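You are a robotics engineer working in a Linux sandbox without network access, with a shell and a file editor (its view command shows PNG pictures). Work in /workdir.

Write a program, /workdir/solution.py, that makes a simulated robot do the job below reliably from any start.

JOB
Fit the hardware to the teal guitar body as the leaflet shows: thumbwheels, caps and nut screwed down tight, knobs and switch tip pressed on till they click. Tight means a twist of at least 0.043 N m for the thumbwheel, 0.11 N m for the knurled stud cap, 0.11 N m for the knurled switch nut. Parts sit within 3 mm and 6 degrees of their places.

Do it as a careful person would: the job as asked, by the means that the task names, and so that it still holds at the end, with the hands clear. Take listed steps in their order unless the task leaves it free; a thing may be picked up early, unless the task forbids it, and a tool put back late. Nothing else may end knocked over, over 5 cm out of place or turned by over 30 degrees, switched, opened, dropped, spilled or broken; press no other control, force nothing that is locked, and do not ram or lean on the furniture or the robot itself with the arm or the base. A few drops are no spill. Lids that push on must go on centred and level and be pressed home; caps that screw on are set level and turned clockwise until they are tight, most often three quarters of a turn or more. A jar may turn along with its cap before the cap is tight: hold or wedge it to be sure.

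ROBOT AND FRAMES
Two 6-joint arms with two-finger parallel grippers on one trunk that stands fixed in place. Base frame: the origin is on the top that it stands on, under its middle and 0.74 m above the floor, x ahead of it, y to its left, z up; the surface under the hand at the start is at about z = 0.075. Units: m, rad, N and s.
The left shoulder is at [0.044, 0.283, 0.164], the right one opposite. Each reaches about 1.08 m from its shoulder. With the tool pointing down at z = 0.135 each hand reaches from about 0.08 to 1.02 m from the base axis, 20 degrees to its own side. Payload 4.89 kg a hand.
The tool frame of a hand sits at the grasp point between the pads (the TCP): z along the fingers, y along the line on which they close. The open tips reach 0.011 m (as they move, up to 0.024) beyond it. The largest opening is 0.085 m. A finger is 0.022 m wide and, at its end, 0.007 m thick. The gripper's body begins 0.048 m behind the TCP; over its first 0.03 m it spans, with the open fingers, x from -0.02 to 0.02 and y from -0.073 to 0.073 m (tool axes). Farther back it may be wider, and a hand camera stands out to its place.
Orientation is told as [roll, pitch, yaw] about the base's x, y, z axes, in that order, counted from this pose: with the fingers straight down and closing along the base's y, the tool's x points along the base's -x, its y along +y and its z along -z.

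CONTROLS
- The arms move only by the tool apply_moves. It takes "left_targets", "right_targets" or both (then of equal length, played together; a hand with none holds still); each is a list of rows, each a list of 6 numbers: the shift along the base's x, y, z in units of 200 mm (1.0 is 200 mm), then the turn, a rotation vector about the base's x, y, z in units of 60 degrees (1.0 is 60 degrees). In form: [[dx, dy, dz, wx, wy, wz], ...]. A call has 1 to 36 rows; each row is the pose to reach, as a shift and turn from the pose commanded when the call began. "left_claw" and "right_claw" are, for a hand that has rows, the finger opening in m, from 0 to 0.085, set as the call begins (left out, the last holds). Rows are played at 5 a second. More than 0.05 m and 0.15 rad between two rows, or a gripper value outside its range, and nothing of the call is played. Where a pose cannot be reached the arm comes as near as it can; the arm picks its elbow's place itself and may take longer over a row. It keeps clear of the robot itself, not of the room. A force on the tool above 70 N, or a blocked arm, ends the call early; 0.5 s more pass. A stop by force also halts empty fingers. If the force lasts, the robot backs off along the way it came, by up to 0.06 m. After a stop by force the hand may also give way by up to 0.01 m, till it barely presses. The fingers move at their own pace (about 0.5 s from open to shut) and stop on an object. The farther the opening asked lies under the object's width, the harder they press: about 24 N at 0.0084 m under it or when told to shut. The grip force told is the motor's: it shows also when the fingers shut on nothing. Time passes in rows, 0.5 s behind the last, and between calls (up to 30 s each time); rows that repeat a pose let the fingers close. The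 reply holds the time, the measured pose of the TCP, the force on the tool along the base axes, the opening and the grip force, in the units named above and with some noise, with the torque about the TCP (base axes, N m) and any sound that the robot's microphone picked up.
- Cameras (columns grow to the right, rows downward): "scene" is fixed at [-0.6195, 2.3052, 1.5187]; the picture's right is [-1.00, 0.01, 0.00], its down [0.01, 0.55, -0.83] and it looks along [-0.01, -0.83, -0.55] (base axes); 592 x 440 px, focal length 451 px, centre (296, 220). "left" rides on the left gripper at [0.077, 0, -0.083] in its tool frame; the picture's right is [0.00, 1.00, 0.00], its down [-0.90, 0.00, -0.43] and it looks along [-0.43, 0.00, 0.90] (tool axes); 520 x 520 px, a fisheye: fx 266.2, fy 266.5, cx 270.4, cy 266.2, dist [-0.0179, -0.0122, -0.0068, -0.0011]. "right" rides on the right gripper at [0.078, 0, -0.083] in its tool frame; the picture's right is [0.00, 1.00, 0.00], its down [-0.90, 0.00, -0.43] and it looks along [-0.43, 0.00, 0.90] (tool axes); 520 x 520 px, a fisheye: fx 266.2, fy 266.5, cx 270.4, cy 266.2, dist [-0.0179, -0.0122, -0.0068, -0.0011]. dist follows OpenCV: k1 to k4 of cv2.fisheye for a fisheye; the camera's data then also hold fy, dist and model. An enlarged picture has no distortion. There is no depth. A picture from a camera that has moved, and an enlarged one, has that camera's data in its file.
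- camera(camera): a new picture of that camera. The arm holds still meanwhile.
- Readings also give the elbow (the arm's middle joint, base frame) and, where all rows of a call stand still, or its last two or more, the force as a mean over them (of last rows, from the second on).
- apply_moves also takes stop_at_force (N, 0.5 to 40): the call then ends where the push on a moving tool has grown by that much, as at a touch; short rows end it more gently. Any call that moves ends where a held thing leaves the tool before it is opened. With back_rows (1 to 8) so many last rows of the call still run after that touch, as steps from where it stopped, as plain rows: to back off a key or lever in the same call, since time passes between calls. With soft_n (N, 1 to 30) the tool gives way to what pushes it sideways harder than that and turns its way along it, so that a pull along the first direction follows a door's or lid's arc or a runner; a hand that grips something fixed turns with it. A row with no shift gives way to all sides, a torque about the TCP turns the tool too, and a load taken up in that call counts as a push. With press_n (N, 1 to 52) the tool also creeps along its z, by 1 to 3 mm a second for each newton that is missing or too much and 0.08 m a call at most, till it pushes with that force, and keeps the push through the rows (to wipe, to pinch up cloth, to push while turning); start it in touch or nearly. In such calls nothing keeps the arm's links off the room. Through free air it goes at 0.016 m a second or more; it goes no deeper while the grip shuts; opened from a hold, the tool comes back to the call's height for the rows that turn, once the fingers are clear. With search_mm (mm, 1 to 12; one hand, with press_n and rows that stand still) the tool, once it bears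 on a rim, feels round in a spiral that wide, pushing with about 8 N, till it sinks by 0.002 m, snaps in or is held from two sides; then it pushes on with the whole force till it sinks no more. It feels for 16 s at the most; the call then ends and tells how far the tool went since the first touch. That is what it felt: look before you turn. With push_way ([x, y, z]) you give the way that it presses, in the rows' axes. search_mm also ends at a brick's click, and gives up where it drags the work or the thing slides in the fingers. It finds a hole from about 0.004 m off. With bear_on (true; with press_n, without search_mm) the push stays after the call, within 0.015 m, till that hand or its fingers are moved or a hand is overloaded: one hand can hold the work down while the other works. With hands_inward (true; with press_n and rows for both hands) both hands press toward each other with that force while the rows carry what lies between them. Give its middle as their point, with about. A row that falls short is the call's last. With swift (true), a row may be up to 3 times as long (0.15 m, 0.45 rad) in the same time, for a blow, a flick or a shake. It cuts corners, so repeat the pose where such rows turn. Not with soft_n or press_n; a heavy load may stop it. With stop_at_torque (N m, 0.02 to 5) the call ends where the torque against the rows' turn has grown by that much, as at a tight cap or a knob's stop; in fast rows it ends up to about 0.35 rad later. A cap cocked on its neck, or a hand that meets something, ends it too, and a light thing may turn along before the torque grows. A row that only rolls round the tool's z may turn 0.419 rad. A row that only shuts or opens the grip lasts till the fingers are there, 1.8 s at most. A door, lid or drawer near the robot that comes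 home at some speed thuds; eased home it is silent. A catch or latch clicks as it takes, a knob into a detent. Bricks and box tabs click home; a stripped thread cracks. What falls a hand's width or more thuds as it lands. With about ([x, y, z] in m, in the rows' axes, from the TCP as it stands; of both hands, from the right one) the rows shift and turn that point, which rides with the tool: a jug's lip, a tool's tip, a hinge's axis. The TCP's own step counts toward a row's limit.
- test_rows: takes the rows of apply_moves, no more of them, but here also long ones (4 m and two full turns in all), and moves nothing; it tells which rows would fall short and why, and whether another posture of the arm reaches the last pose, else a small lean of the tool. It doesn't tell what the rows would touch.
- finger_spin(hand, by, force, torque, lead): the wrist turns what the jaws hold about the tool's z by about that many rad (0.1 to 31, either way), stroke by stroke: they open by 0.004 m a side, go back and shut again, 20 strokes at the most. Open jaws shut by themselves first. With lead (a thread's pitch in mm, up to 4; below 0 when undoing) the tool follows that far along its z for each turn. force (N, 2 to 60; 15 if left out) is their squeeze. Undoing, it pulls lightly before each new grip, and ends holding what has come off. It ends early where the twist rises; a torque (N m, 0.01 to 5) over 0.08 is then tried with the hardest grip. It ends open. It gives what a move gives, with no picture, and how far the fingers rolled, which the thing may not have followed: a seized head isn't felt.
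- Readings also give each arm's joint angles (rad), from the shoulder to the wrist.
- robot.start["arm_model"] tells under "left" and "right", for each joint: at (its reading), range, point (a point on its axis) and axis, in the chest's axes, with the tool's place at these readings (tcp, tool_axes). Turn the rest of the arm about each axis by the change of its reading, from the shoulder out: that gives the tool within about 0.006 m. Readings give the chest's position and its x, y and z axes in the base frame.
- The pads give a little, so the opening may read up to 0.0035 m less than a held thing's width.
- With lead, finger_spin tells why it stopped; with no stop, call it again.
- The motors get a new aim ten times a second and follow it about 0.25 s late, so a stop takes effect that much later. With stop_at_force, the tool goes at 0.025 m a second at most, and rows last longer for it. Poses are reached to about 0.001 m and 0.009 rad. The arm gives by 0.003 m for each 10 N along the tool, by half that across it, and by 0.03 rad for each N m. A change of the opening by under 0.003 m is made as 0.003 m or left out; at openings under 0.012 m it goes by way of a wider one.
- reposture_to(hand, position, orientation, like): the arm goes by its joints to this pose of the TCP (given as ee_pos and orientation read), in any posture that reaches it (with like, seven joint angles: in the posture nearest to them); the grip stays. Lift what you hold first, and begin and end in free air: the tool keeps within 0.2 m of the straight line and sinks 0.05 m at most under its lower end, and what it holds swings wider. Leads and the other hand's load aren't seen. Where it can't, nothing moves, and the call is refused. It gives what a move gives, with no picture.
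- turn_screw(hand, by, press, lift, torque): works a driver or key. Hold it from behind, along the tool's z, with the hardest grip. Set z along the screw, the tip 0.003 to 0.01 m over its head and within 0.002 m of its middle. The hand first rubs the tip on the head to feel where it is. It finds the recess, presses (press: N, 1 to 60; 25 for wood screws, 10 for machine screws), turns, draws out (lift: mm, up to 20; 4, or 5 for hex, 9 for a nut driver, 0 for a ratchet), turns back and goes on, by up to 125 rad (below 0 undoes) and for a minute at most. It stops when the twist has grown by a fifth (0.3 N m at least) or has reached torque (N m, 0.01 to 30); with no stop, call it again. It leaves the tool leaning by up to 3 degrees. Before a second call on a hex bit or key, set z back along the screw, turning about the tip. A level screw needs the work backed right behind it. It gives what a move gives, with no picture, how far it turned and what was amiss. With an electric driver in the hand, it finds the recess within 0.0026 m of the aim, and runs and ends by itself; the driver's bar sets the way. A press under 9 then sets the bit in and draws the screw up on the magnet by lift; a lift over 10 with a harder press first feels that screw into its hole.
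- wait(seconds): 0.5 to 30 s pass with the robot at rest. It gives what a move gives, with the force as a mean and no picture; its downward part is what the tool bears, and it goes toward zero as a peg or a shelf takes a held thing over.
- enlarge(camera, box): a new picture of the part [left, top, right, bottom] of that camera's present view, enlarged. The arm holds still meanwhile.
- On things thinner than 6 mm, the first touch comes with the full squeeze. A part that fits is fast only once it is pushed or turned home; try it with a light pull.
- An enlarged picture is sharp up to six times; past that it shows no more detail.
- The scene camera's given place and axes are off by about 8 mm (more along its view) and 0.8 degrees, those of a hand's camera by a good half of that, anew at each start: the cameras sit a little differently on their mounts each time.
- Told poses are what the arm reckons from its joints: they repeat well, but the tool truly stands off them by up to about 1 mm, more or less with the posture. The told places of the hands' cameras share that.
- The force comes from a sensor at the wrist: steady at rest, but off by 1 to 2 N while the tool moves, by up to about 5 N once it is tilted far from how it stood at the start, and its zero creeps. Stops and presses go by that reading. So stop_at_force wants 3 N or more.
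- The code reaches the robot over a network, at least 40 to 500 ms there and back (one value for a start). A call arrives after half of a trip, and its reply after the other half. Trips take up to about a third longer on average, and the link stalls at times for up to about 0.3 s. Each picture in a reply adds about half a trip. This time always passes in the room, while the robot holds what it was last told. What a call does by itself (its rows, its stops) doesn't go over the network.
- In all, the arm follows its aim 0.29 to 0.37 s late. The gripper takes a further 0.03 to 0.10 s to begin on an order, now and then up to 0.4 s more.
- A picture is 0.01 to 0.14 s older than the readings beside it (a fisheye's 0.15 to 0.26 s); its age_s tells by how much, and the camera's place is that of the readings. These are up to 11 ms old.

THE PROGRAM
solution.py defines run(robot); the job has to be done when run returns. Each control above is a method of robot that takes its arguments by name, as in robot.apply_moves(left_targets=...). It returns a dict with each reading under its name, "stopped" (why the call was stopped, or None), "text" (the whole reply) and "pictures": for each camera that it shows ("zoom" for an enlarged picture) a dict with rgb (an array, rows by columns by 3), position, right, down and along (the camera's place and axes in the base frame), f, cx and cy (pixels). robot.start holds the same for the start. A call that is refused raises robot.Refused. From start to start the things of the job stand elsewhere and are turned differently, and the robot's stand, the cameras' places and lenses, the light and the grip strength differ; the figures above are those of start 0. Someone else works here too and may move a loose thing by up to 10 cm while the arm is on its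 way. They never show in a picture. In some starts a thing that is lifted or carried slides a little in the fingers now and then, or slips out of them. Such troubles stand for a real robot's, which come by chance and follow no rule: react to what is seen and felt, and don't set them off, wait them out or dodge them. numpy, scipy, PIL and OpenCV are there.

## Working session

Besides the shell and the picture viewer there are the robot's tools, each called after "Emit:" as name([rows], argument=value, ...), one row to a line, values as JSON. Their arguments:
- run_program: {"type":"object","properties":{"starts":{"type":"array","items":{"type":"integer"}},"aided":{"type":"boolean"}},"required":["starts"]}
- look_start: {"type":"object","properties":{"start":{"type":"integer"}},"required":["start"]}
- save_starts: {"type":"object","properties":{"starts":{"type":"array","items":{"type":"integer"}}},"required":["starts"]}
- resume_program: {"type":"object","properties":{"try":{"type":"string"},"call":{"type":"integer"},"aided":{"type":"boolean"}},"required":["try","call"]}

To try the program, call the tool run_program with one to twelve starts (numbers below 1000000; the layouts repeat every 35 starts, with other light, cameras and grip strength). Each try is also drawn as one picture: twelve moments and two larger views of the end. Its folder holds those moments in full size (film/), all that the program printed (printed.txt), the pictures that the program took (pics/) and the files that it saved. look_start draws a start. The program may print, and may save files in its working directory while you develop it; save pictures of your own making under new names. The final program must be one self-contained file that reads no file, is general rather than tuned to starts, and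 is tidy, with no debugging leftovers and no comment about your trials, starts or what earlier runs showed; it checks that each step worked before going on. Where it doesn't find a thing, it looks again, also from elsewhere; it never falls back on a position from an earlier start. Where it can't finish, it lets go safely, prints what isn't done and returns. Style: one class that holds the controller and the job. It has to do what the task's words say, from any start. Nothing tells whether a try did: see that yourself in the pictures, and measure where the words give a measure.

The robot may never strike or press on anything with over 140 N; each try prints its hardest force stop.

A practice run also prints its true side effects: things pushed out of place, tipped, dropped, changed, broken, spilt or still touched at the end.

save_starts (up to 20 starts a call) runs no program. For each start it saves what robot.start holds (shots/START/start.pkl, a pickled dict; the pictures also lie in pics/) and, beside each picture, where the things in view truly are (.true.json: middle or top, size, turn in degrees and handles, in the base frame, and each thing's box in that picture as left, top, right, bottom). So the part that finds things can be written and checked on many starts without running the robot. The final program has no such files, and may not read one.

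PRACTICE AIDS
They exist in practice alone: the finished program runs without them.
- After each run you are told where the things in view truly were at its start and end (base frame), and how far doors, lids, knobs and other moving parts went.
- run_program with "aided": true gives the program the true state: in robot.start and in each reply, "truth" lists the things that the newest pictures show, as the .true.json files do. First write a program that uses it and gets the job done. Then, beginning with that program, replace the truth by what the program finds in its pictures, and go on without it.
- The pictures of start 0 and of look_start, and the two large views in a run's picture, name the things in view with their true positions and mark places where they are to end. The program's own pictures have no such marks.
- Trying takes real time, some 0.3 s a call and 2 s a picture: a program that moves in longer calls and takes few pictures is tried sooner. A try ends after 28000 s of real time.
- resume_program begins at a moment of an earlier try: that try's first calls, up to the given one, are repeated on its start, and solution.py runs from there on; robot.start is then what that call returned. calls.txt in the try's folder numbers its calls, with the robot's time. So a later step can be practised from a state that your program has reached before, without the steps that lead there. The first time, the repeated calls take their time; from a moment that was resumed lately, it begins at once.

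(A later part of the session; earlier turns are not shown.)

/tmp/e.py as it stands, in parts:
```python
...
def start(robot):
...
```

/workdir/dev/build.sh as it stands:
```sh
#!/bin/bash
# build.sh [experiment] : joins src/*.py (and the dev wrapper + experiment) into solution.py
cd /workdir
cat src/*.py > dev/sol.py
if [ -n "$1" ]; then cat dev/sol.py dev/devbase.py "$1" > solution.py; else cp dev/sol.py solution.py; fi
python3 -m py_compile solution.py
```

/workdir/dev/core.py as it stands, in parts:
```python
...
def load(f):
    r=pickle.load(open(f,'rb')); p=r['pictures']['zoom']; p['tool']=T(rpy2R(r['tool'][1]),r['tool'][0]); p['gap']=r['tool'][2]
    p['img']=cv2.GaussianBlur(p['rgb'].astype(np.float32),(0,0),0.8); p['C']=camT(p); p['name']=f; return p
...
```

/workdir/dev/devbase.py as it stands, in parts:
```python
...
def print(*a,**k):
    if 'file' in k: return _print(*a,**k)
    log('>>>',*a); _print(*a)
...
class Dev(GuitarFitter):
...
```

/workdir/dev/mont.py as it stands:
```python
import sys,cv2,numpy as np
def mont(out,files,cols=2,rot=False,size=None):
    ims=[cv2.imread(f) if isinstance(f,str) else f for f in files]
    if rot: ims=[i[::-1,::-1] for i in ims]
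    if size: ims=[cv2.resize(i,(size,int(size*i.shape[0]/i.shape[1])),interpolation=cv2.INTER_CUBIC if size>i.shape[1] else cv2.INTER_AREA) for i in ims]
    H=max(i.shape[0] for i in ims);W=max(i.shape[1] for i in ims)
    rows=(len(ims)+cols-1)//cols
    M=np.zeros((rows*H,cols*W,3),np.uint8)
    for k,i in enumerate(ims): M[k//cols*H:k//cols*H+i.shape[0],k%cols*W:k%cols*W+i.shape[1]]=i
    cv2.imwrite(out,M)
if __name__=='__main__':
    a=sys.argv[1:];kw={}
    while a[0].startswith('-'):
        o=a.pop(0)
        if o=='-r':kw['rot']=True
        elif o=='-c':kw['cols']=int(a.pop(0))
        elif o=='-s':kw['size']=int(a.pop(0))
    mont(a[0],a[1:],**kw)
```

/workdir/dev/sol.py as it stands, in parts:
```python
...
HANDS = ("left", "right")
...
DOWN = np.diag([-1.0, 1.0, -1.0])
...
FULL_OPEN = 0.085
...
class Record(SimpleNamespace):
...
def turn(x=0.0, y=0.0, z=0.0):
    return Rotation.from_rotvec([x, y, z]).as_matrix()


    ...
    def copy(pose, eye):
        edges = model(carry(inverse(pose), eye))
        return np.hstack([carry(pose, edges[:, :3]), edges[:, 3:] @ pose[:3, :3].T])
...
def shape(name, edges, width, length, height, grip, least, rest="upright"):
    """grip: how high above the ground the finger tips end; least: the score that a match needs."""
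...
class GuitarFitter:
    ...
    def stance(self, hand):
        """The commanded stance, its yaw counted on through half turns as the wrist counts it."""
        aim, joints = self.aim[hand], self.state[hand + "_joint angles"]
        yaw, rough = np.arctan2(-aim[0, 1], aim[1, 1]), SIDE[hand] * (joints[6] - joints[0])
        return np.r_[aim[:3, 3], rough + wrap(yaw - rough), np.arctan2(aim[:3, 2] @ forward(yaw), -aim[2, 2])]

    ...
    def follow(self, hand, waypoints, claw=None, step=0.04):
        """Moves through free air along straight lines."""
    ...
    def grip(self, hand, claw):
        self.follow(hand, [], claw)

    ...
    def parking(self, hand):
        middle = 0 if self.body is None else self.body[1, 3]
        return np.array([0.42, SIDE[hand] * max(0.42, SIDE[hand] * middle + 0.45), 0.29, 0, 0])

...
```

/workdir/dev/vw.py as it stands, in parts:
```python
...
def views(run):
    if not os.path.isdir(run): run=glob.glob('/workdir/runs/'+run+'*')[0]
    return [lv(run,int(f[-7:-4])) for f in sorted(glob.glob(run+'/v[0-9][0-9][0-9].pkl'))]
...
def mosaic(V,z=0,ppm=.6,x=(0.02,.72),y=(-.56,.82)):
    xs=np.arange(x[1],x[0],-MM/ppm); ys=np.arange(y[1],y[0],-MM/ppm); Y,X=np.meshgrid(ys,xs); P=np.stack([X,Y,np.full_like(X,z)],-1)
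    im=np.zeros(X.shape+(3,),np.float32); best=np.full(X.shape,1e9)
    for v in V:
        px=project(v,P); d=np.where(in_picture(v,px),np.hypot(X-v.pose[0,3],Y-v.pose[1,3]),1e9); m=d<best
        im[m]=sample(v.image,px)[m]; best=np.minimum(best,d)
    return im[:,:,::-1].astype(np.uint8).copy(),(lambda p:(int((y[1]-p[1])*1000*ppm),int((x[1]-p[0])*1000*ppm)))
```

```bash
cd /workdir && for s in 1 7 14; do echo "--- $s"; grep -n "NONE" runs/014_start$s/log.txt | head -4 | cut -c1-420; grep -E "^(cal|body|stock)" runs/014_start$s/log.txt | head -5; done; sed -n 120,175p runs/014_start0/log.txt | cut -c1-260
```

```text
--- 1
71:  go left NONE tests 32 cpu 1.1 ["left hand would fall short: row 3, 4, 5 (row 3: the arm would meet the robot's body; short by 0.014 m and 0.07 rad; no clear posture reaches the last pose from here; it does with the tool turned by [-0.105, 0.227, -0.087] rad about the base axes)"]
72:  go right NONE tests 81 cpu 2.9 ['right hand would fall short: row 3, 4, 5 (row 3: the arm would meet the other arm; short by 0.14 m and 0.192 rad; no clear posture reaches the last pose from here; it does with the tool turned by [0.209, 0.471, 0.0] rad about the base axes)']
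74:  go left NONE tests 32 cpu 0.9 ["left hand would fall short: row 3, 4, 5 (row 3: the arm would meet the robot's body; short by 0.018 m and 0.07 rad; no clear posture reaches the last pose from here; it does with the tool turned by [-0.105, 0.227, -0.087] rad about the base axes)"]
75:  go right NONE tests 80 cpu 3.1 ['right hand would fall short: row 3, 4, 5 (row 3: the arm would meet the other arm; short by 0.14 m and 0.192 rad; no clear posture reaches the last pose from here; it does with the tool turned by [0.209, 0.471, 0.0] rad about the base axes)']
cal left 0.99
cal right 0.98
body True [450.1  66.1  42.5] r[ -0.  -0. -90.] q0.88
stock v16 shelf 0.6260516397208478 kit [ 0.29 -0.38] board [ 519.9 -278.1]
--- 7
57:  go left NONE tests 1 cpu 0.3 
58:  go right NONE tests 28 cpu 1.9 ['right hand would fall short: row 3, 4, 5 (row 3: the arm would meet the other arm; short by 0.137 m and 0.262 rad; no clear posture reaches the last pose from here)']
60:  go left NONE tests 0 cpu 0.3 
61:  go right NONE tests 28 cpu 1.9 ['right hand would fall short: row 3, 4, 5 (row 3: the arm would meet the other arm; short by 0.183 m and 0.367 rad; no clear posture reaches the last pose from here)']
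cal left 0.99
cal right 0.99
body True [450.1  65.9  41.9] r[ -0.    0.1 -90. ] q0.93
stock v16 shelf 0.6261022439012105 kit [ 0.29 -0.38] board [ 540.6 -263.9]
--- 14
85:  go right NONE tests 1 cpu 1.0 
86:  go left NONE tests 0 cpu 0.4 
88:  go right NONE tests 0 cpu 0.9 
89:  go left NONE tests 0 cpu 0.4 
cal left 0.99
cal right 0.98
body True [450.8  66.2  42.2] r[  0.   0. -90.] q0.86
stock v16 shelf 0.6267854591453882 kit [ 0.29 -0.38] board [ 555.9 -256.1]
    {'stop_at_force': 5} goal [408.  165.4  85.8] c267 t1010 [407.6 165.9  85.9] [0.005, -0.002, 0.831] F [-1.1, 0.4, 0.3] Tz 0.0 gap 24.8 | 
    spin 1.0 c268 t1024 [408.1 164.8  85.7] [0.0, -0.004, 0.248] F [-0.1, -0.1, 0.5] Tz 0.01 gap 24.8 | fingers rolled: 0.471 strokes: 2 stopped: the twist at the wrist rose to the torque asked for
  inspect v61 [ 0.5 -0.1 11.2] r[0. 0. 0.] q0.94
    spin 0.1 c271 t1032 [408.  163.4  85.5] [0.0, -0.003, -0.375] F [-0.6, 0.0, -0.5] Tz 0.0 gap 25.2 | fingers rolled: 0.628 strokes: 1
    {'stop_at_force': 5} goal [408.  165.4  85.8] c273 t1038 [408.1 165.6  85.8] [0.005, -0.002, 0.833] F [0.6, -0.3, 0.8] Tz -0.01 gap 25.2 | 
    spin 1.0 c274 t1078 [405.8 164.2  85. ] [0.003, -0.005, 0.761] F [-0.3, -0.2, -0.2] Tz 0.0 gap 24.8 | fingers rolled: 6.283 strokes: 6
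  inspect v62 [-0.4 -0.8 10.7] r[0. 0. 0.] q0.94
>>> Trying again: the stud cap does not screw down.
  go right [408.  165.4  84.5] y0.84 t0.00 gap 23 room 3.3 tests 1 cpu 0.1 
body True [447.4  64.1  41.9] r[  0.    0.1 -89.5] q0.67
stock v65 shelf 0.6263700751761949 kit [ 0.29 -0.38] board [ 532.8 -295.5]
    black pickup [215 439   0] 0.79; pickup ring [437 347   0] 0.89; pickup ring [476 458   0] 0.82; silver pickup [588 342   0] 0.69; gold knob [ 380 -221    0] 0.95; black knob [ 269 -238    0] 0.93; black knob [221  -4   0] 0.90; gold knob [230 -98   0] 0.9
  inspect v63 [-0.  -0.2 10.2] r[0. 0. 0.] q0.42
>>> Trying again: the stud cap is not on its site.
  go left [236.3  40.7  27.2] y-0.81 t0.00 gap 28 room 10.2 tests 2 cpu 1.0 
  sight v66 stud cap upright True [237.1  41.6   0. ] r[0. 0. 0.] d [0.8 0.8] q ['1.00']
    {'stop_at_force': 5} goal [237.1  41.6  27.2] c297 t1120 [236.2  41.3  27.2] [0.0, 0.004, -0.811] F [0.6, 0.0, 0.2] Tz 0.01 gap 28.3 | 
     shut goal [237.1  41.6  27.2] c298 t1122 [236.2  41.3  27.2] [0.0, 0.005, -0.811] F [0.6, -0.1, 0.3] Tz 0.0 gap 16.0 | 
  held v67 [-0.9  0.1 27.2] d [ 0.8  0.4 -0. ] r[-0.  0. -0.] q0.94
    {'stop_at_force': 14} goal [237.1  41.6  43.2] c300 t1125 [236.1  41.4  43.1] [0.0, 0.004, -0.811] F [0.3, -0.6, -0.4] Tz -0.03 gap 16.0 | 
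  go left [404.8 164.2  86.7] y-0.64 t0.01 gap 23 room 5.5 tests 1 cpu 0.1 
  held v68 [-1.1  0.1 27.2] d [-0.   0.1 -0. ] r[ 0. -0. -0.] q1.00
  site v69 [401.9 163.7  42. ] r[  0.    0.  -89.5] d [-3.6 -0.1] coarse [-3.7  0. ] q0.58
    {'stop_at_force': 4} goal [401.2 164.1  84.7] c307 t1134 [400.3 163.8  93.8] [-0.005, 0.005, -0.635] F [0.9, 0.1, 0.1] Tz 0.0 gap 16.0 | stopped in row 3 (left hand): force
    {'press_n': 7, 'search_mm': 3, 'push_way': [0, 0, -1]} goal [401.2 164.1  93.8] c308 t1151 [404.  163.8  93.4] [-0.004, 0.009, -0.651] F [-0.9, 2.9, 5.4] Tz 0.01 gap 16.0 | the left tool went since the first touch: [0.0037, -0.0001, -0.0003]
>>> Trying again: the stud cap does not go onto its site.
  go left [401.1 163.6  86.7] y-0.01 t0.01 gap 23 room 6.0 tests 1 cpu 0.1 
  held v70 [-1.1  0.1 27.2] d [-0.   0.2  0. ] r[-0.  0. -0.] q1.00
  site v71 [398.5 164.   42. ] r[  0.    0.  -89.5] d [-3.4  0.3] coarse [-3.3  0.3] q0.77
    {'stop_at_force': 4} goal [397.7 163.9  84.7] c316 t1162 [397.7 163.6  93.1] [0.0, 0.004, 0.004] F [1.4, 0.7, 1.0] Tz 0.01 gap 16.0 | stopped in row 3 (left hand): force
    {'press_n': 7, 'search_mm': 3, 'push_way': [0, 0, -1]} goal [397.7 163.9  93.1] c317 t1179 [398.1 166.2  92.8] [0.002, 0.005, -0.023] F [-3.7, -0.3, 6.8] Tz -0.02 gap 16.0 | the left tool went since the first touch: [0.0005, 0.0028, -0.0006]
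>>> Trying again: the stud cap does not go onto its site.
  go left [397.7 164.2  86.7] y-0.33 t0.01 gap 23 room 5.5 tests 1 cpu 0.1 
  held v72 [-1.3  0.1 27.2] d [-0.   0.4  0. ] r[0. 0. 0.] q1.00
  site v73 [399.  164.3  42. ] r[  0.    0.  -89.5] d [0.5 0.3] coarse [0.4 0.2] q0.80
    {'stop_at_force': 4} goal [398.2 164.5  84.7] c325 t1190 [399.1 165.1  92.4] [-0.002, 0.003, -0.309] F [0.5, -0.2, 1.0] Tz -0.02 gap 16.0 | stopped in row 3 (left hand): force
    {'press_n': 7, 'search_mm': 3, 'push_way': [0, 0, -1]} goal [398.2 164.5  92.4] c326 t1207 [402.4 165.1  92.2] [0.0, 0.007, -0.318] F [-0.9, 2.5, 6.4] Tz 0.01 gap 16.0 | the left tool went since the first touch: [0.0034, 0.0003, -0.0003]
>>> Trying again: the stud cap does not go onto its site.
  put_down
  go left [349.2 304.5  27.2] y0.06 t0.01 gap 23 room 10.9 tests 1 cpu 0.8 
    {'stop_at_force': 3.5} goal [349.2 304.5  25.2] c332 t1220 [349.  304.1  25.4] [-0.002, 0.005, 0.066] F [0.5, 0.1, 0.9] Tz -0.01 gap 16.0 | stopped in row 14 (left hand): force
  go left [350.  304.7  27.2] y-0.25 t0.00 gap 23 room 13.4 tests 1 cpu 0.9 
  sight v74 stud cap upright True [349.2 303.9   0. ] r[0. 0. 0.] d [-0.8 -0.8] q ['1.00']
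    {'stop_at_force': 5} goal [349.2 303.9  27.2] c340 t1234 [348.9 303.   27.3] [-0.004, -0.002, -0.241] F [1.0, 0.5, 0.1] Tz 0.0 gap 23.1 | 
     shut goal [349.2 303.9  27.2] c341 t1236 [348.9 303.9  27.3] [-0.004, -0.002, -0.241] F [0.9, 0.6, 0.0] Tz 0.01 gap 15.6 | 
  held v75 [-0.3  0.1 27.3] d [ 0.1  0.1 -0. ] r[-0. -0.  0.] q1.00
    {'stop_at_force': 14} goal [349.2 303.9  43.2] c343 t1238 [349.3 303.8  43.3] [-0.004, -0.002, -0.241] F [0.8, 0.3, -0.2] Tz -0.01 gap 15.6 | 
  go left [398.8 164.5  86.9] y-0.96 t-0.00 gap 23 room 5.7 tests 1 cpu 0.1 
  held v76 [-0.3  0.1 27.3] d [-0.  0. -0.] r[-0. -0.  0.] q1.00
  site v77 [398.2 163.5  42. ] r[  0.    0.  -89.5] d [-0.9 -0.8] coarse [-0.5 -0.8] q0.61
    {'stop_at_force': 4} goal [397.9 163.7  84.9] c350 t1247 [397.9 163.5  94.1] [-0.003, -0.002, -0.944] F [0.6, 0.4, 0.9] Tz 0.02 gap 15.6 | stopped in row 3 (left hand): force
    {'press_n': 7, 'search_mm': 3, 'push_way': [0, 0, -1]} goal [397.9 163.7  94.1] c351 t1265 [400.8 164.3  94. ] [-0.002, -0.002, -0.962] F [-1.5, 4.0, 8.4] Tz -0.02 gap 15.6 | the left tool went since the first touch: [0.0031, 0.0008, -0.0001]
>>> Trying again: the stud cap does not go onto its site.
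  go left [397.8 163.5  86.9] y-0.02 t-0.00 gap 23 room 6.2 tests 1 cpu 0.1 
  held v78 [-0.3  0.1 27.3] d [-0.   0.1 -0. ] r[-0.  0. -0.] q1.00
  site v79 [398.7 163.7  42. ] r[  0.    0.  -89.5] d [0.6 0.2] coarse [0.5 0.3] q0.76
```

View /workdir/runs/014_start14/film.png

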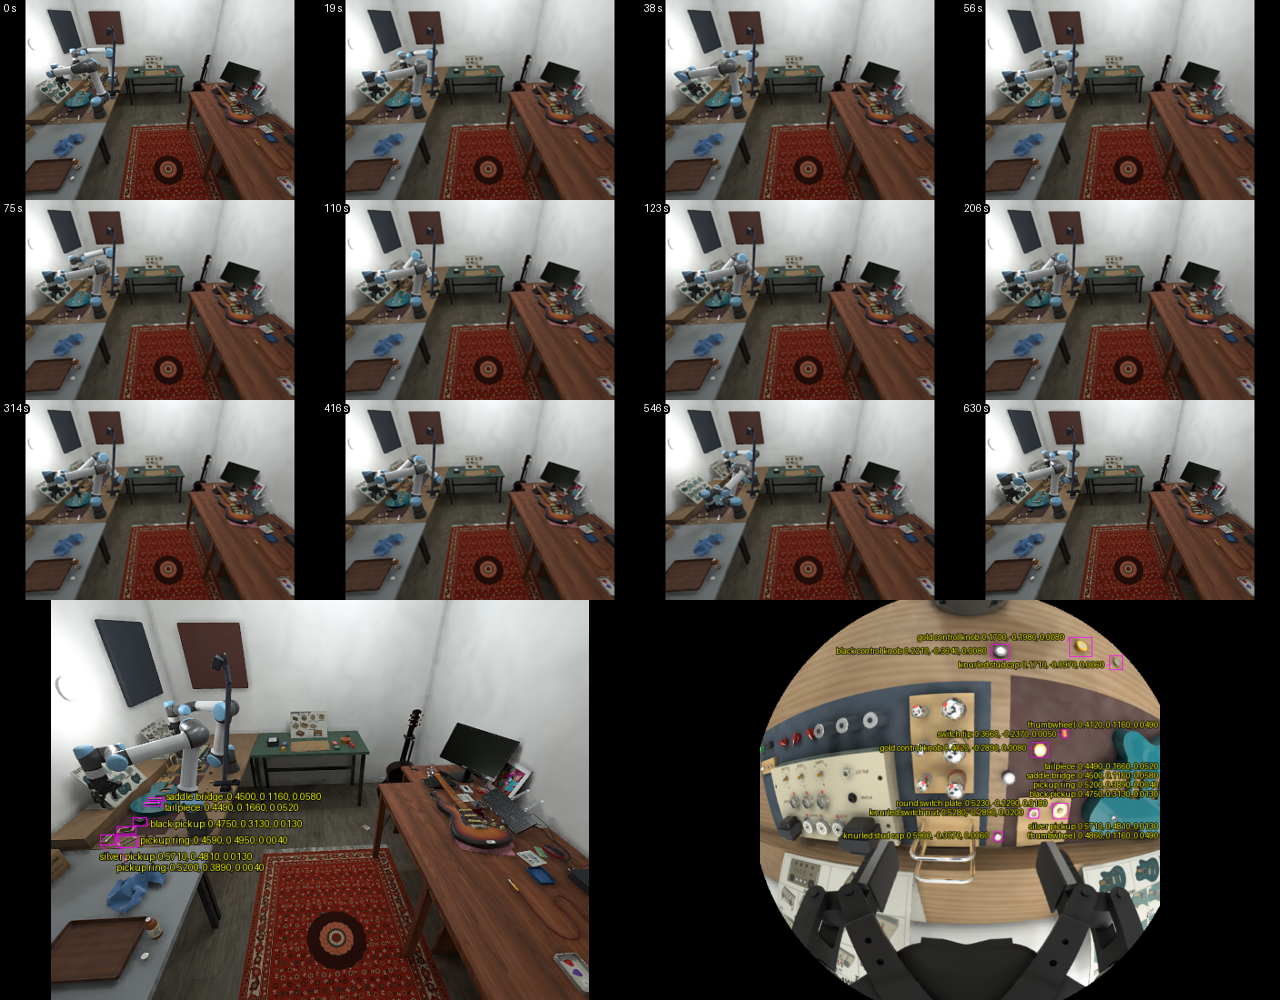

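```bash
cd /workdir/dev && cat > t3.py <<'E'
from vw import *
import json
allp={}
for s in range(20):
    d=pickle.load(open(f'/workdir/shots/{s}/start.pkl','rb'))
    base={h:complex(*d['arm_model'][h]['point'][0][:2]) for h in HANDS}
    T=[]
    for f in glob.glob(f'/workdir/shots/{s}/pics/*.true.json'):
        j=json.load(open(f)); j=j if isinstance(j,list) else j.get('things',j)
        for u in j:
            c=u.get('centre') or u.get('middle')
            if not any(u['name']==w['name'] and abs(c[0]-w['centre'][0])+abs(c[1]-w['centre'][1])<.003 for w in T): T.append(dict(u,centre=c))
    if os.path.exists(f'/workdir/runs/012_start{s}/all.pkl'):
        for u in pickle.load(open(f'/workdir/runs/012_start{s}/all.pkl','rb')):
            c=u['centre']
            if not any(u['name']==w['name'] and abs(c[0]-w['centre'][0])+abs(c[1]-w['centre'][1])<.003 for w in T): T.append(u)
    allp[s]=T
    if s==0: print(T[0],base)
    body=[u for u in T if u['name']=='teal guitar body']
    o=[]
    for u in T:
        if not any(k in u['name'] for k in ('pickup','bridge','tailpiece','stud cap','switch tip','control knob')): continue
        w=complex(*u['centre'][:2]); h=min(HANDS,key=lambda h:abs(w-base[h])); r=abs(w-base[h])
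        if r<.235: o.append('%s %s r%.0f a%.0f'%(u['name'].split()[-1],h[0],r*1000,np.degrees(np.angle(w-base[h]))))
    print(s,body[0]['centre'] if body else None,len([u for u in T if any(k in u['name'] for k in ('pickup','bridge','tailpiece','stud cap','switch tip','control knob'))]),'; '.join(o))
pickle.dump(allp,open('allp.pkl','wb'))
print(pickle.load(open('/workdir/shots/0/start.pkl','rb'))['arm_model']['left'])
E
python3 t3.py
```

```text
{'name': 'black pickup', 'centre': [0.215, 0.44, 0.013], 'size': [0.036, 0.068, 0.025], 'yaw': 68.0, 'tilt': 0, 'foot_top_z': [0.0, 0.025], 'box': [112, 259, 128, 269]} {'left': (0.06+0.42j), 'right': (0.06-0.42j)}
0 None 12 pickup l r156 a7; bridge l r232 a-41
1 None 12 bridge l r193 a-19; knob r r222 a70
2 None 12 ring l r234 a-47; knob r r200 a3
3 None 12 ring l r189 a-37; bridge l r148 a19
4 None 12 ring l r221 a-6; tailpiece l r148 a-35; knob r r235 a22
5 None 12 ring l r218 a-38; tailpiece l r184 a-83
6 None 12 pickup l r198 a-5
7 None 12 tailpiece l r113 a-15
8 None 13 cap r r195 a1; knob r r218 a31; knob r r226 a16; tailpiece l r142 a-73
9 [0.45, 0.051, 0.032] 13 ring l r196 a-30; knob r r215 a19; cap r r194 a58; knob r r212 a76; knob r r156 a44
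10 None 12 bridge l r135 a-42; cap r r214 a33; tip r r212 a51
11 None 12 bridge l r147 a-4; cap r r172 a62
12 None 12 pickup l r223 a-41; ring l r213 a11; knob r r208 a51
13 None 12 tailpiece l r162 a-19; knob r r143 a35; knob r r200 a33; knob r r193 a55
14 None 12 bridge l r182 a-30; knob r r170 a19
15 None 11 ring l r212 a-9; bridge l r166 a-64; tailpiece l r157 a38; knob r r229 a57
16 None 12 ring l r142 a30; bridge l r155 a-24
17 None 12 bridge l r233 a-25; tailpiece l r157 a19; knob r r163 a31
18 None 10 tailpiece l r194 a-36
19 None 12 ring l r145 a-5; bridge l r186 a-46
{'at': [0.11397, -0.05236, 0.0, 1.68215, 1.62874, 1.57132, 0.11502], 'range': [[-2.96706, 2.96706], [-1.65806, 1.95477], [0.0, 0.0], [0.03491, 2.86234], [-1.15192, 4.76475], [-2.96706, 2.96706], [-3.05433, 3.05433]], 'point': [[0.06, 0.42, 0.0], [0.0443, 0.2829, 0.0], [0.0443, 0.2829, 0.0], [0.0371, 0.4156, 0.4245], [0.4259, 0.3711, 0.4014], [0.4114, 0.2449, 0.4014], [0.5107, 0.2336, 0.3013]], 'axis': [[0.0, 0.0, -1.0], [0.1136, 0.9935, 0.0], [0.0, 0.0, 0.0], [0.1136, 0.9935, 0.0], [-0.1136, -0.9935, 0.0], [0.9935, -0.1136, -0.0009], [0.0008, -0.0006, 1.0]], 'slides': [False, False, False, False, False, False, False], 'tcp': [0.5106, 0.2337, 0.1592], 'tool_axes': [[-1.0, -0.001, 0.0008], [-0.001, 1.0, 0.0006], [-0.0008, 0.0006, -1.0]]}
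```

```bash
cd /workdir && ls runs/014_start7/film | head -20; python3 - <<'E'
import cv2
im=cv2.imread('/workdir/start0/pics/000_scene.png'); print(im.shape)
import glob
f=sorted(glob.glob('/workdir/runs/014_start7/film/*'))
print(f)
E
```

```text
00_0s.png
01_18s.png
02_36s.png
03_48s.png
04_66s.png
05_100s.png
06_122s.png
07_257s.png
08_311s.png
09_395s.png
10_517s.png
11_578s.png
(440, 592, 3)
['/workdir/runs/014_start7/film/00_0s.png', '/workdir/runs/014_start7/film/01_18s.png', '/workdir/runs/014_start7/film/02_36s.png', '/workdir/runs/014_start7/film/03_48s.png', '/workdir/runs/014_start7/film/04_66s.png', '/workdir/runs/014_start7/film/05_100s.png', '/workdir/runs/014_start7/film/06_122s.png', '/workdir/runs/014_start7/film/07_257s.png', '/workdir/runs/014_start7/film/08_311s.png', '/workdir/runs/014_start7/film/09_395s.png', '/workdir/runs/014_start7/film/10_517s.png', '/workdir/runs/014_start7/film/11_578s.png']
```

```bash
cd /workdir && python3 - <<'E'
import cv2,sys
sys.path.insert(0,'dev')
from mont import mont
ims=[]
for f in ('runs/014_start7/film/11_578s.png','runs/014_start0/film/'+sorted(__import__('os').listdir('runs/014_start0/film'))[3]):
    im=cv2.imread(f); print(im.shape); h,w=im.shape[:2]
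    ims.append(cv2.resize(im[int(.15*h):int(.7*h),0:int(.45*w)],None,fx=2.6,fy=2.6,interpolation=cv2.INTER_CUBIC))
mont('pics/m.png',ims,cols=2)
E
cd dev; python3 - <<'E'
from vw import *
V=views('014_start7')[6:16]
im,f=mosaic(V,ppm=.9,x=(-.05,.72))
cv2.imwrite('/workdir/pics/m2.png',im)
E
```

```text
(400, 640, 3)
(400, 640, 3)
```

View /workdir/pics/m.png

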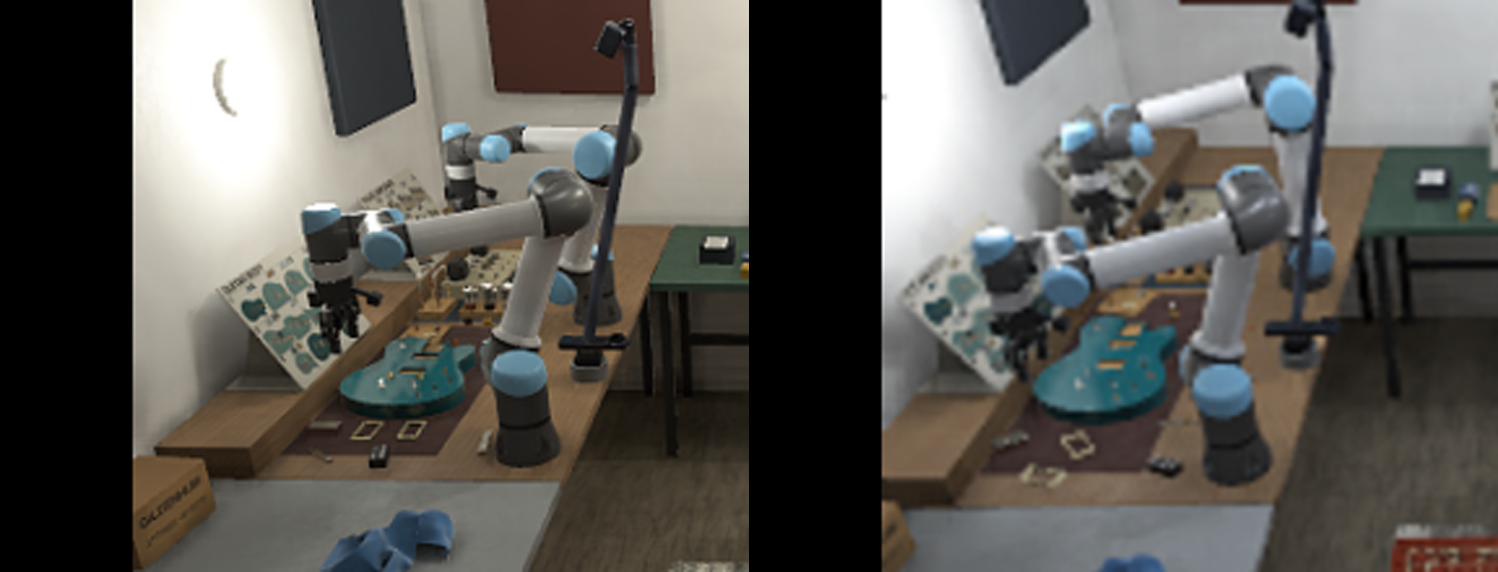

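View /workdir/pics/m2.png

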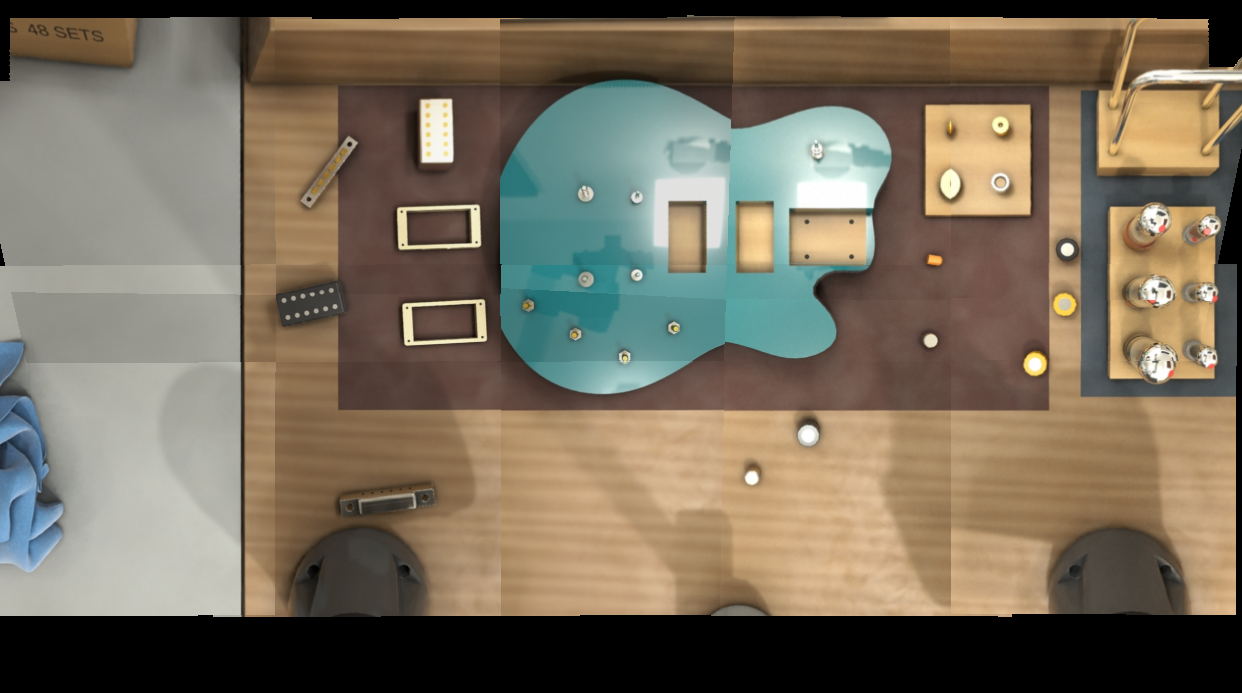

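```bash
cd /workdir && cat > dev/e_reach.py <<'E'

def run(robot):
    g=Dev(robot)
    for hand in reversed(HANDS):
        back=g.stance(hand); back[0]=min(back[0],.42); g.follow(hand,[back,g.parking(hand)],FULL_OPEN)
    hand='left'; g.grip(hand,.03); R=[]
    def axes(s): return turn(z=s[3])@turn(y=s[4])@turn(x=s[5])@DOWN
    def test(stances):
        corners=[np.r_[g.stance(hand),0],*stances]; rows=[]; idx=[]
        for a,b in zip(corners,corners[1:]):
            n=int(np.abs(b-a)[3:].max())+1
            rows+=[a+(b-a)*(k+1)/n for k in range(n)]; idx.append(len(rows))
        o=g.aim[hand]; last=np.zeros(3); out=[]
        for s in rows:
            short=Rotation.from_matrix(axes(s)@o[:3,:3].T).as_rotvec(); long=short*(1-2*np.pi/(np.linalg.norm(short)+1e-9))
            last=short if np.linalg.norm(short-last)<np.linalg.norm(long-last) else long
            out.append(np.r_[(s[:3]-o[:3,3])/.2,last/(np.pi/3)].tolist())
        try: return idx,robot.test_rows(left_targets=out)['text']
        except robot.Refused as e: return idx,'REFUSED %s'%e
    a=np.radians(-20)
    for r in (.11,.13,.15,.17,.19,.21):
        w=g.base[hand]+r*np.exp(1j*a); f=g.base[hand]+.33*np.exp(1j*a)
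        for dy in np.radians(np.arange(-120,240,30)):
            for tilt,roll in [(t,0) for t in (-.6,-.3,0,.3,.6,.9)]+([(t,q) for t in (0,.3) for q in (-.5,-.25,.25,.5)] if abs(np.cos(dy))<.6 else []):
                s=np.r_[0,0,0,a+dy,tilt,roll]; s[:3]=np.array([w.real,w.imag,.003+.011*abs(np.sin(tilt))])-axes(s)[:,2]*.024
                far=s.copy(); far[:2]=f.real,f.imag; hi=far.copy(); hi[2]=.15; up=s.copy(); up[2]+=.04; up2=s.copy(); up2[2]+=.09
                R.append((r,dy,tilt,roll,*test([hi,far,s,up,up2])))
        pickle.dump(R,open('reach.pkl','wb'))
E
dev/build.sh dev/e_reach.py
```

```text
(no output)
```

Emit:
run_program(starts=[7])

```text
start 7: the program ran to its end; ended at 96 s after 723 calls; force stops 0; side effects: none; picture: runs/015_start7/film.png
truly, at the start (base frame, m): black pickup middle [0.383, 0.471, 0.013], turned -167.0 degrees; pickup ring middle [0.363, 0.328, 0.004], turned 3.0 degrees; silver pickup middle [0.563, 0.339, 0.013], turned -89.0 degrees; pickup ring middle [0.466, 0.334, 0.004], turned 2.0 degrees; saddle bridge middle [0.526, 0.453, 0.007], turned 53.0 degrees; tailpiece middle [0.169, 0.39, 0.008], turned -173.0 degrees; round switch plate middle [0.51, -0.235, 0.018], turned -90.0 degrees; thumbwheel middle [0.57, -0.235, 0.02], turned -90.0 degrees; knurled stud cap middle [0.196, -0.017, 0.006], turned 148.0 degrees; thumbwheel middle [0.57, -0.295, 0.02], turned -90.0 degrees; knurled stud cap middle [0.344, -0.21, 0.006], turned -74.0 degrees; knurled switch nut middle [0.51, -0.295, 0.02], turned -90.0 degrees; switch tip middle [0.431, -0.216, 0.005], turned -99.0 degrees; gold control knob middle [0.319, -0.331, 0.008], turned -128.0 degrees; gold control knob middle [0.383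, -0.362, 0.008], turned -22.0 degrees; black control knob middle [0.243, -0.078, 0.008], turned -154.0 degrees
truly, at the end (base frame, m): black pickup middle [0.383, 0.471, 0.013], turned -167.0 degrees; pickup ring middle [0.363, 0.328, 0.004], turned 3.0 degrees; silver pickup middle [0.563, 0.339, 0.013], turned -89.0 degrees; pickup ring middle [0.466, 0.334, 0.004], turned 2.0 degrees; saddle bridge middle [0.526, 0.453, 0.007], turned 53.0 degrees; tailpiece middle [0.169, 0.39, 0.008], turned -173.0 degrees; round switch plate middle [0.51, -0.235, 0.018], turned -90.0 degrees; thumbwheel middle [0.57, -0.235, 0.02], turned -90.0 degrees; knurled stud cap middle [0.196, -0.017, 0.006], turned 148.0 degrees; thumbwheel middle [0.57, -0.295, 0.02], turned -90.0 degrees; knurled stud cap middle [0.344, -0.21, 0.006], turned -74.0 degrees; knurled switch nut middle [0.51, -0.295, 0.02], turned -90.0 degrees; switch tip middle [0.431, -0.216, 0.005], turned -99.0 degrees; gold control knob middle [0.319, -0.331, 0.008], turned -128.0 degrees; gold control knob middle [0.383, -0.362, 0.008], turned -22.0 degrees; black control knob middle [0.243, -0.078, 0.008], turned -154.0 degrees
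```

```bash
cd /workdir; cat > dev/t4.py <<'E'
import pickle,re,numpy as np,collections,sys
R=pickle.load(open(sys.argv[1],'rb'))
print(collections.Counter(re.sub(r'[-\d.]+','#',t.split('(',1)[-1].split(';')[0]) for *_,t in R).most_common(12))
def code(idx,t):
    if 'every row' in t: return ' ok'
    if 'REF' in t: return 'REF'
    rows=[int(x) for x in re.search(r'row ([\d, ]+)',t).group(1).split(',')]
    why='B' if "robot's body" in t else 'S' if 'itself' in t else 'J' if 'joint' in t else 'R'
    first=min(rows); k=next(i for i,n in enumerate(idx) if first<=n)
    return ' '+why+'hfgut'[k]
for r in sorted({x[0] for x in R}):
    cols=sorted({(x[3]!=0,x[2],x[3]) for x in R})
    print('r',r,' '.join('%3.0f'%(c[1]*10) if not c[0] else '%d%+d'%(c[1]*10,c[2]*10) for c in cols))
    for dy in sorted({x[1] for x in R}):
        d={(x[3]!=0,x[2],x[3]):code(*x[4:]) for x in R if x[0]==r and x[1]==dy}
        print('%6.0f'%np.degrees(dy),' '.join(d.get(c,'   ') for c in cols))
E
python3 dev/t4.py runs/015_start7/reach.pkl
```

```text
[("row #: the arm would meet the robot's body", 522), ('every row is in reach', 164), ('row #: joint # at its end (# is at the shoulder)', 34)]
r 0.11  -6  -3   0   3   6   9 0-5 0-2 0+2 0+5 3-5 3-2 3+2 3+5
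  -120  Jg  Bg  Bg  Bg  Bg  Bg  Bg  Bg  Bg  Bf  Bg  Bg  Bf  Bf
   -90  Bg  Bg  Bg  Bg  Bg  Bg  Bu  Bg  Bg  Bf  Bu  Bg  Bg  Bf
   -60  Bg  Bg  Bg  Bg  Bg  Bg  Bg  Bg  Bg  Bf  Bu  Bg  Bg  Bg
   -30  Bf  Bg  Bg  Bg  Bu  ok                                
     0  Bh  Bf  Bg  Bg  ok  ok                                
    30  Bf  Bg  Bg  Bg  Bg  Bu                                
    60  Bg  Bg  Bg  Bg  Bg  Bg  Bf  Bg  Bg  Bg  Bg  Bg  Bg  Bg
    90  Bg  Bg  Bg  Bg  Bg  Bg  Bf  Bg  Bg  Bu  Bf  Bg  Bg  Bg
   120  Bg  Bg  Bg  Bg  Bg  Bg  Bf  Bg  Bg  Bg  Bf  Bf  Bg  Bg
   150  Bu  Bg  Bg  Bg  Bf  Bf                                
   180  ok  Bg  Bg  Bf  Bh  Bh                                
   210  Jh  Jh  Jh  Jh  Jh  Bh                                
r 0.13  -6  -3   0   3   6   9 0-5 0-2 0+2 0+5 3-5 3-2 3+2 3+5
  -120  Jg  Bg  Bg  Bg  Bg  Bg  ok  Bg  Bg  Bf  Bg  Bg  Bf  Bf
   -90  Bg  Bg  Bg  Bg  Bg  Bg  ok  Bg  Bg  Bf  ok  Bg  Bg  Bf
   -60  Bg  Bg  Bg  Bg  Bg  ok  Bu  Bg  Bg  Bf  ok  Bg  Bg  Bg
   -30  Bf  Bg  Bg  Bg  ok  ok                                
     0  Bh  Bf  Bg  Bg  ok  ok                                
    30  Bf  Bg  Bg  Bg  Bu  ok                                
    60  Bg  Bg  Bg  Bg  Bg  Bt  Bf  Bg  Bg  Bu  Bg  Bg  Bg  ok
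    90  Bg  Bg  Bg  Bg  Bg  Bg  Bf  Bg  Bg  ok  Bf  Bg  Bg  Bu
   120  Bg  Bg  Bg  Bg  Bg  Bg  Bf  Bg  Bg  Bu  Bf  Bf  Bg  Bg
   150  ok  Bg  Bg  Bg  Bf  Bf                                
   180  ok  Bg  Bg  Bf  Bh  Bh                                
   210  Jh  Jh  Jh  Jh  Jh  Bh                                
r 0.15  -6  -3   0   3   6   9 0-5 0-2 0+2 0+5 3-5 3-2 3+2 3+5
  -120  Jg  Bg  Bg  Bg  Bg  Bg  ok  Bg  Bg  Bf  ok  Bg  Bf  Bf
   -90  Bg  Bg  Bg  Bg  Bg  Bg  ok  Bg  Bg  Bf  ok  Bg  Bg  Bf
   -60  Bg  Bg  Bg  Bg  ok  ok  ok  Bg  Bg  Bf  ok  ok  Bg  Bg
   -30  Bf  Bg  Bg  Bg  ok  ok                                
     0  Bh  Bf  Bg  Bg  ok  ok                                
    30  Bf  Bg  Bg  Bg  ok  ok                                
    60  Bg  Bg  Bg  Bg  Bg  Bt  Bf  Bg  Bg  ok  Bg  Bg  Bg  ok
    90  Bg  Bg  Bg  Bg  Bg  Bg  Bf  Bg  Bg  ok  Bf  Bg  Bg  ok
   120  ok  Bg  Bg  Bg  Bg  Bg  Bf  Bg  Bg  ok  Bf  Bf  Bg  Bu
   150  ok  Bg  Bg  Bg  Bf  Bf                                
   180  ok  Bg  Bg  Bf  Bh  Bh                                
   210  Jh  Jh  Jh  Jh  Jh  Bh                                
r 0.17  -6  -3   0   3   6   9 0-5 0-2 0+2 0+5 3-5 3-2 3+2 3+5
  -120  Jg  Bg  Bg  Bg  Bg  Bg  ok  Bg  Bg  Bf  ok  Bg  Bf  Bf
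   -90  Bg  Bg  Bg  Bg  Bg  ok  ok  ok  Bg  Bf  ok  ok  Bg  Bf
   -60  Bg  Bg  Bg  Bg  ok  ok  ok  Bg  Bg  Bf  ok  ok  Bg  Bg
   -30  Bf  Bg  Bg  ok  ok  ok                                
     0  Bh  Bf  Bg  ok  ok  ok                                
    30  Bf  Bg  Bg  Bg  ok  ok                                
    60  Bg  Bg  Bg  Bg  Bg  ok  Bf  Bg  Bg  ok  Bg  Bg  ok  ok
    90  Bg  Bg  Bg  Bg  Bg  Bg  Bf  Bg  ok  ok  Bf  Bg  Bu  ok
   120  ok  Bg  Bg  Bg  Bg  Bg  Bf  Bg  Bg  ok  Bf  Bf  Bg  Bt
   150  ok  ok  Bg  Bg  Bf  Bf                                
   180  ok  ok  Bg  Bf  Bh  Bh                                
   210  Jh  Jh  Jh  Jh  Jh  Bh                                
r 0.19  -6  -3   0   3   6   9 0-5 0-2 0+2 0+5 3-5 3-2 3+2 3+5
  -120  ok  ok  Bg  Bg  Bg  Bg  ok  ok  Bg  Bf  ok  Bg  Bf  Bf
   -90  Bg  Bg  Bg  Bg  Bg  ok  ok  ok  Bg  Bf  ok  ok  Bg  Bf
   -60  Bg  Bg  Bg  Bg  ok  ok  ok  ok  Bg  Bf  ok  ok  Bg  Bg
   -30  Bf  Bg  Bg  ok  ok  ok                                
     0  Bh  Bf  Bg  ok  ok  ok                                
    30  Bf  Bg  Bg  ok  ok  ok                                
    60  Bg  Bg  Bg  Bg  ok  ok  Bf  Bg  ok  ok  Bg  Bg  ok  ok
    90  Bg  Bg  Bg  Bg  Bg  Bg  Bf  Bg  ok  ok  Bf  Bg  ok  ok
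   120  ok  Bg  Bg  Bg  Bg  Bg  Bf  Bg  ok  ok  Bf  Bf  Bg  ok
   150  ok  ok  Bg  Bg  Bf  Bf                                
   180  ok  ok  Bg  Bf  Bh  Bh                                
   210  Jh  Jh  Jh  Jh  Jh  Bh                                
r 0.21  -6  -3   0   3   6   9 0-5 0-2 0+2 0+5 3-5 3-2 3+2 3+5
  -120  ok  ok  Bg  Bg  Bg  Bg  ok  ok  Bg  Bf  ok  Bg  Bf  Bf
   -90  Bt  Bg  Bg  Bg  Bg  ok  ok  ok  Bg  Bf  ok  ok  Bg  Bf
   -60  Bg  Bg  Bg  ok  ok  ok  ok  ok  Bg  Bf  ok  ok  Bg  Bg
   -30  Bf  Bg  Bg  ok  ok  ok                                
     0  Bh  Bf  Bg  ok  ok  ok                                
    30  Bf  Bg  Bg  ok  ok  ok                                
    60  Bg  Bg  Bg  ok  ok  ok  Bf  Bg  ok  ok  Bg  Bg  ok  ok
    90  Bg  Bg  Bg  Bg  Bu  Bt  Bf  Bg  ok  ok  Bf  Bg  ok  ok
   120  ok  ok  Bg  Bg  Bg  Bg  Bf  Bg  ok  ok  Bf  Bf  ok  ok
   150  ok  ok  Bg  Bg  Bf  Bf                                
   180  ok  ok  Bg  Bf  Bh  Bh                                
   210  Jh  Jh  Jh  Jh  Jh  Bh                                
```

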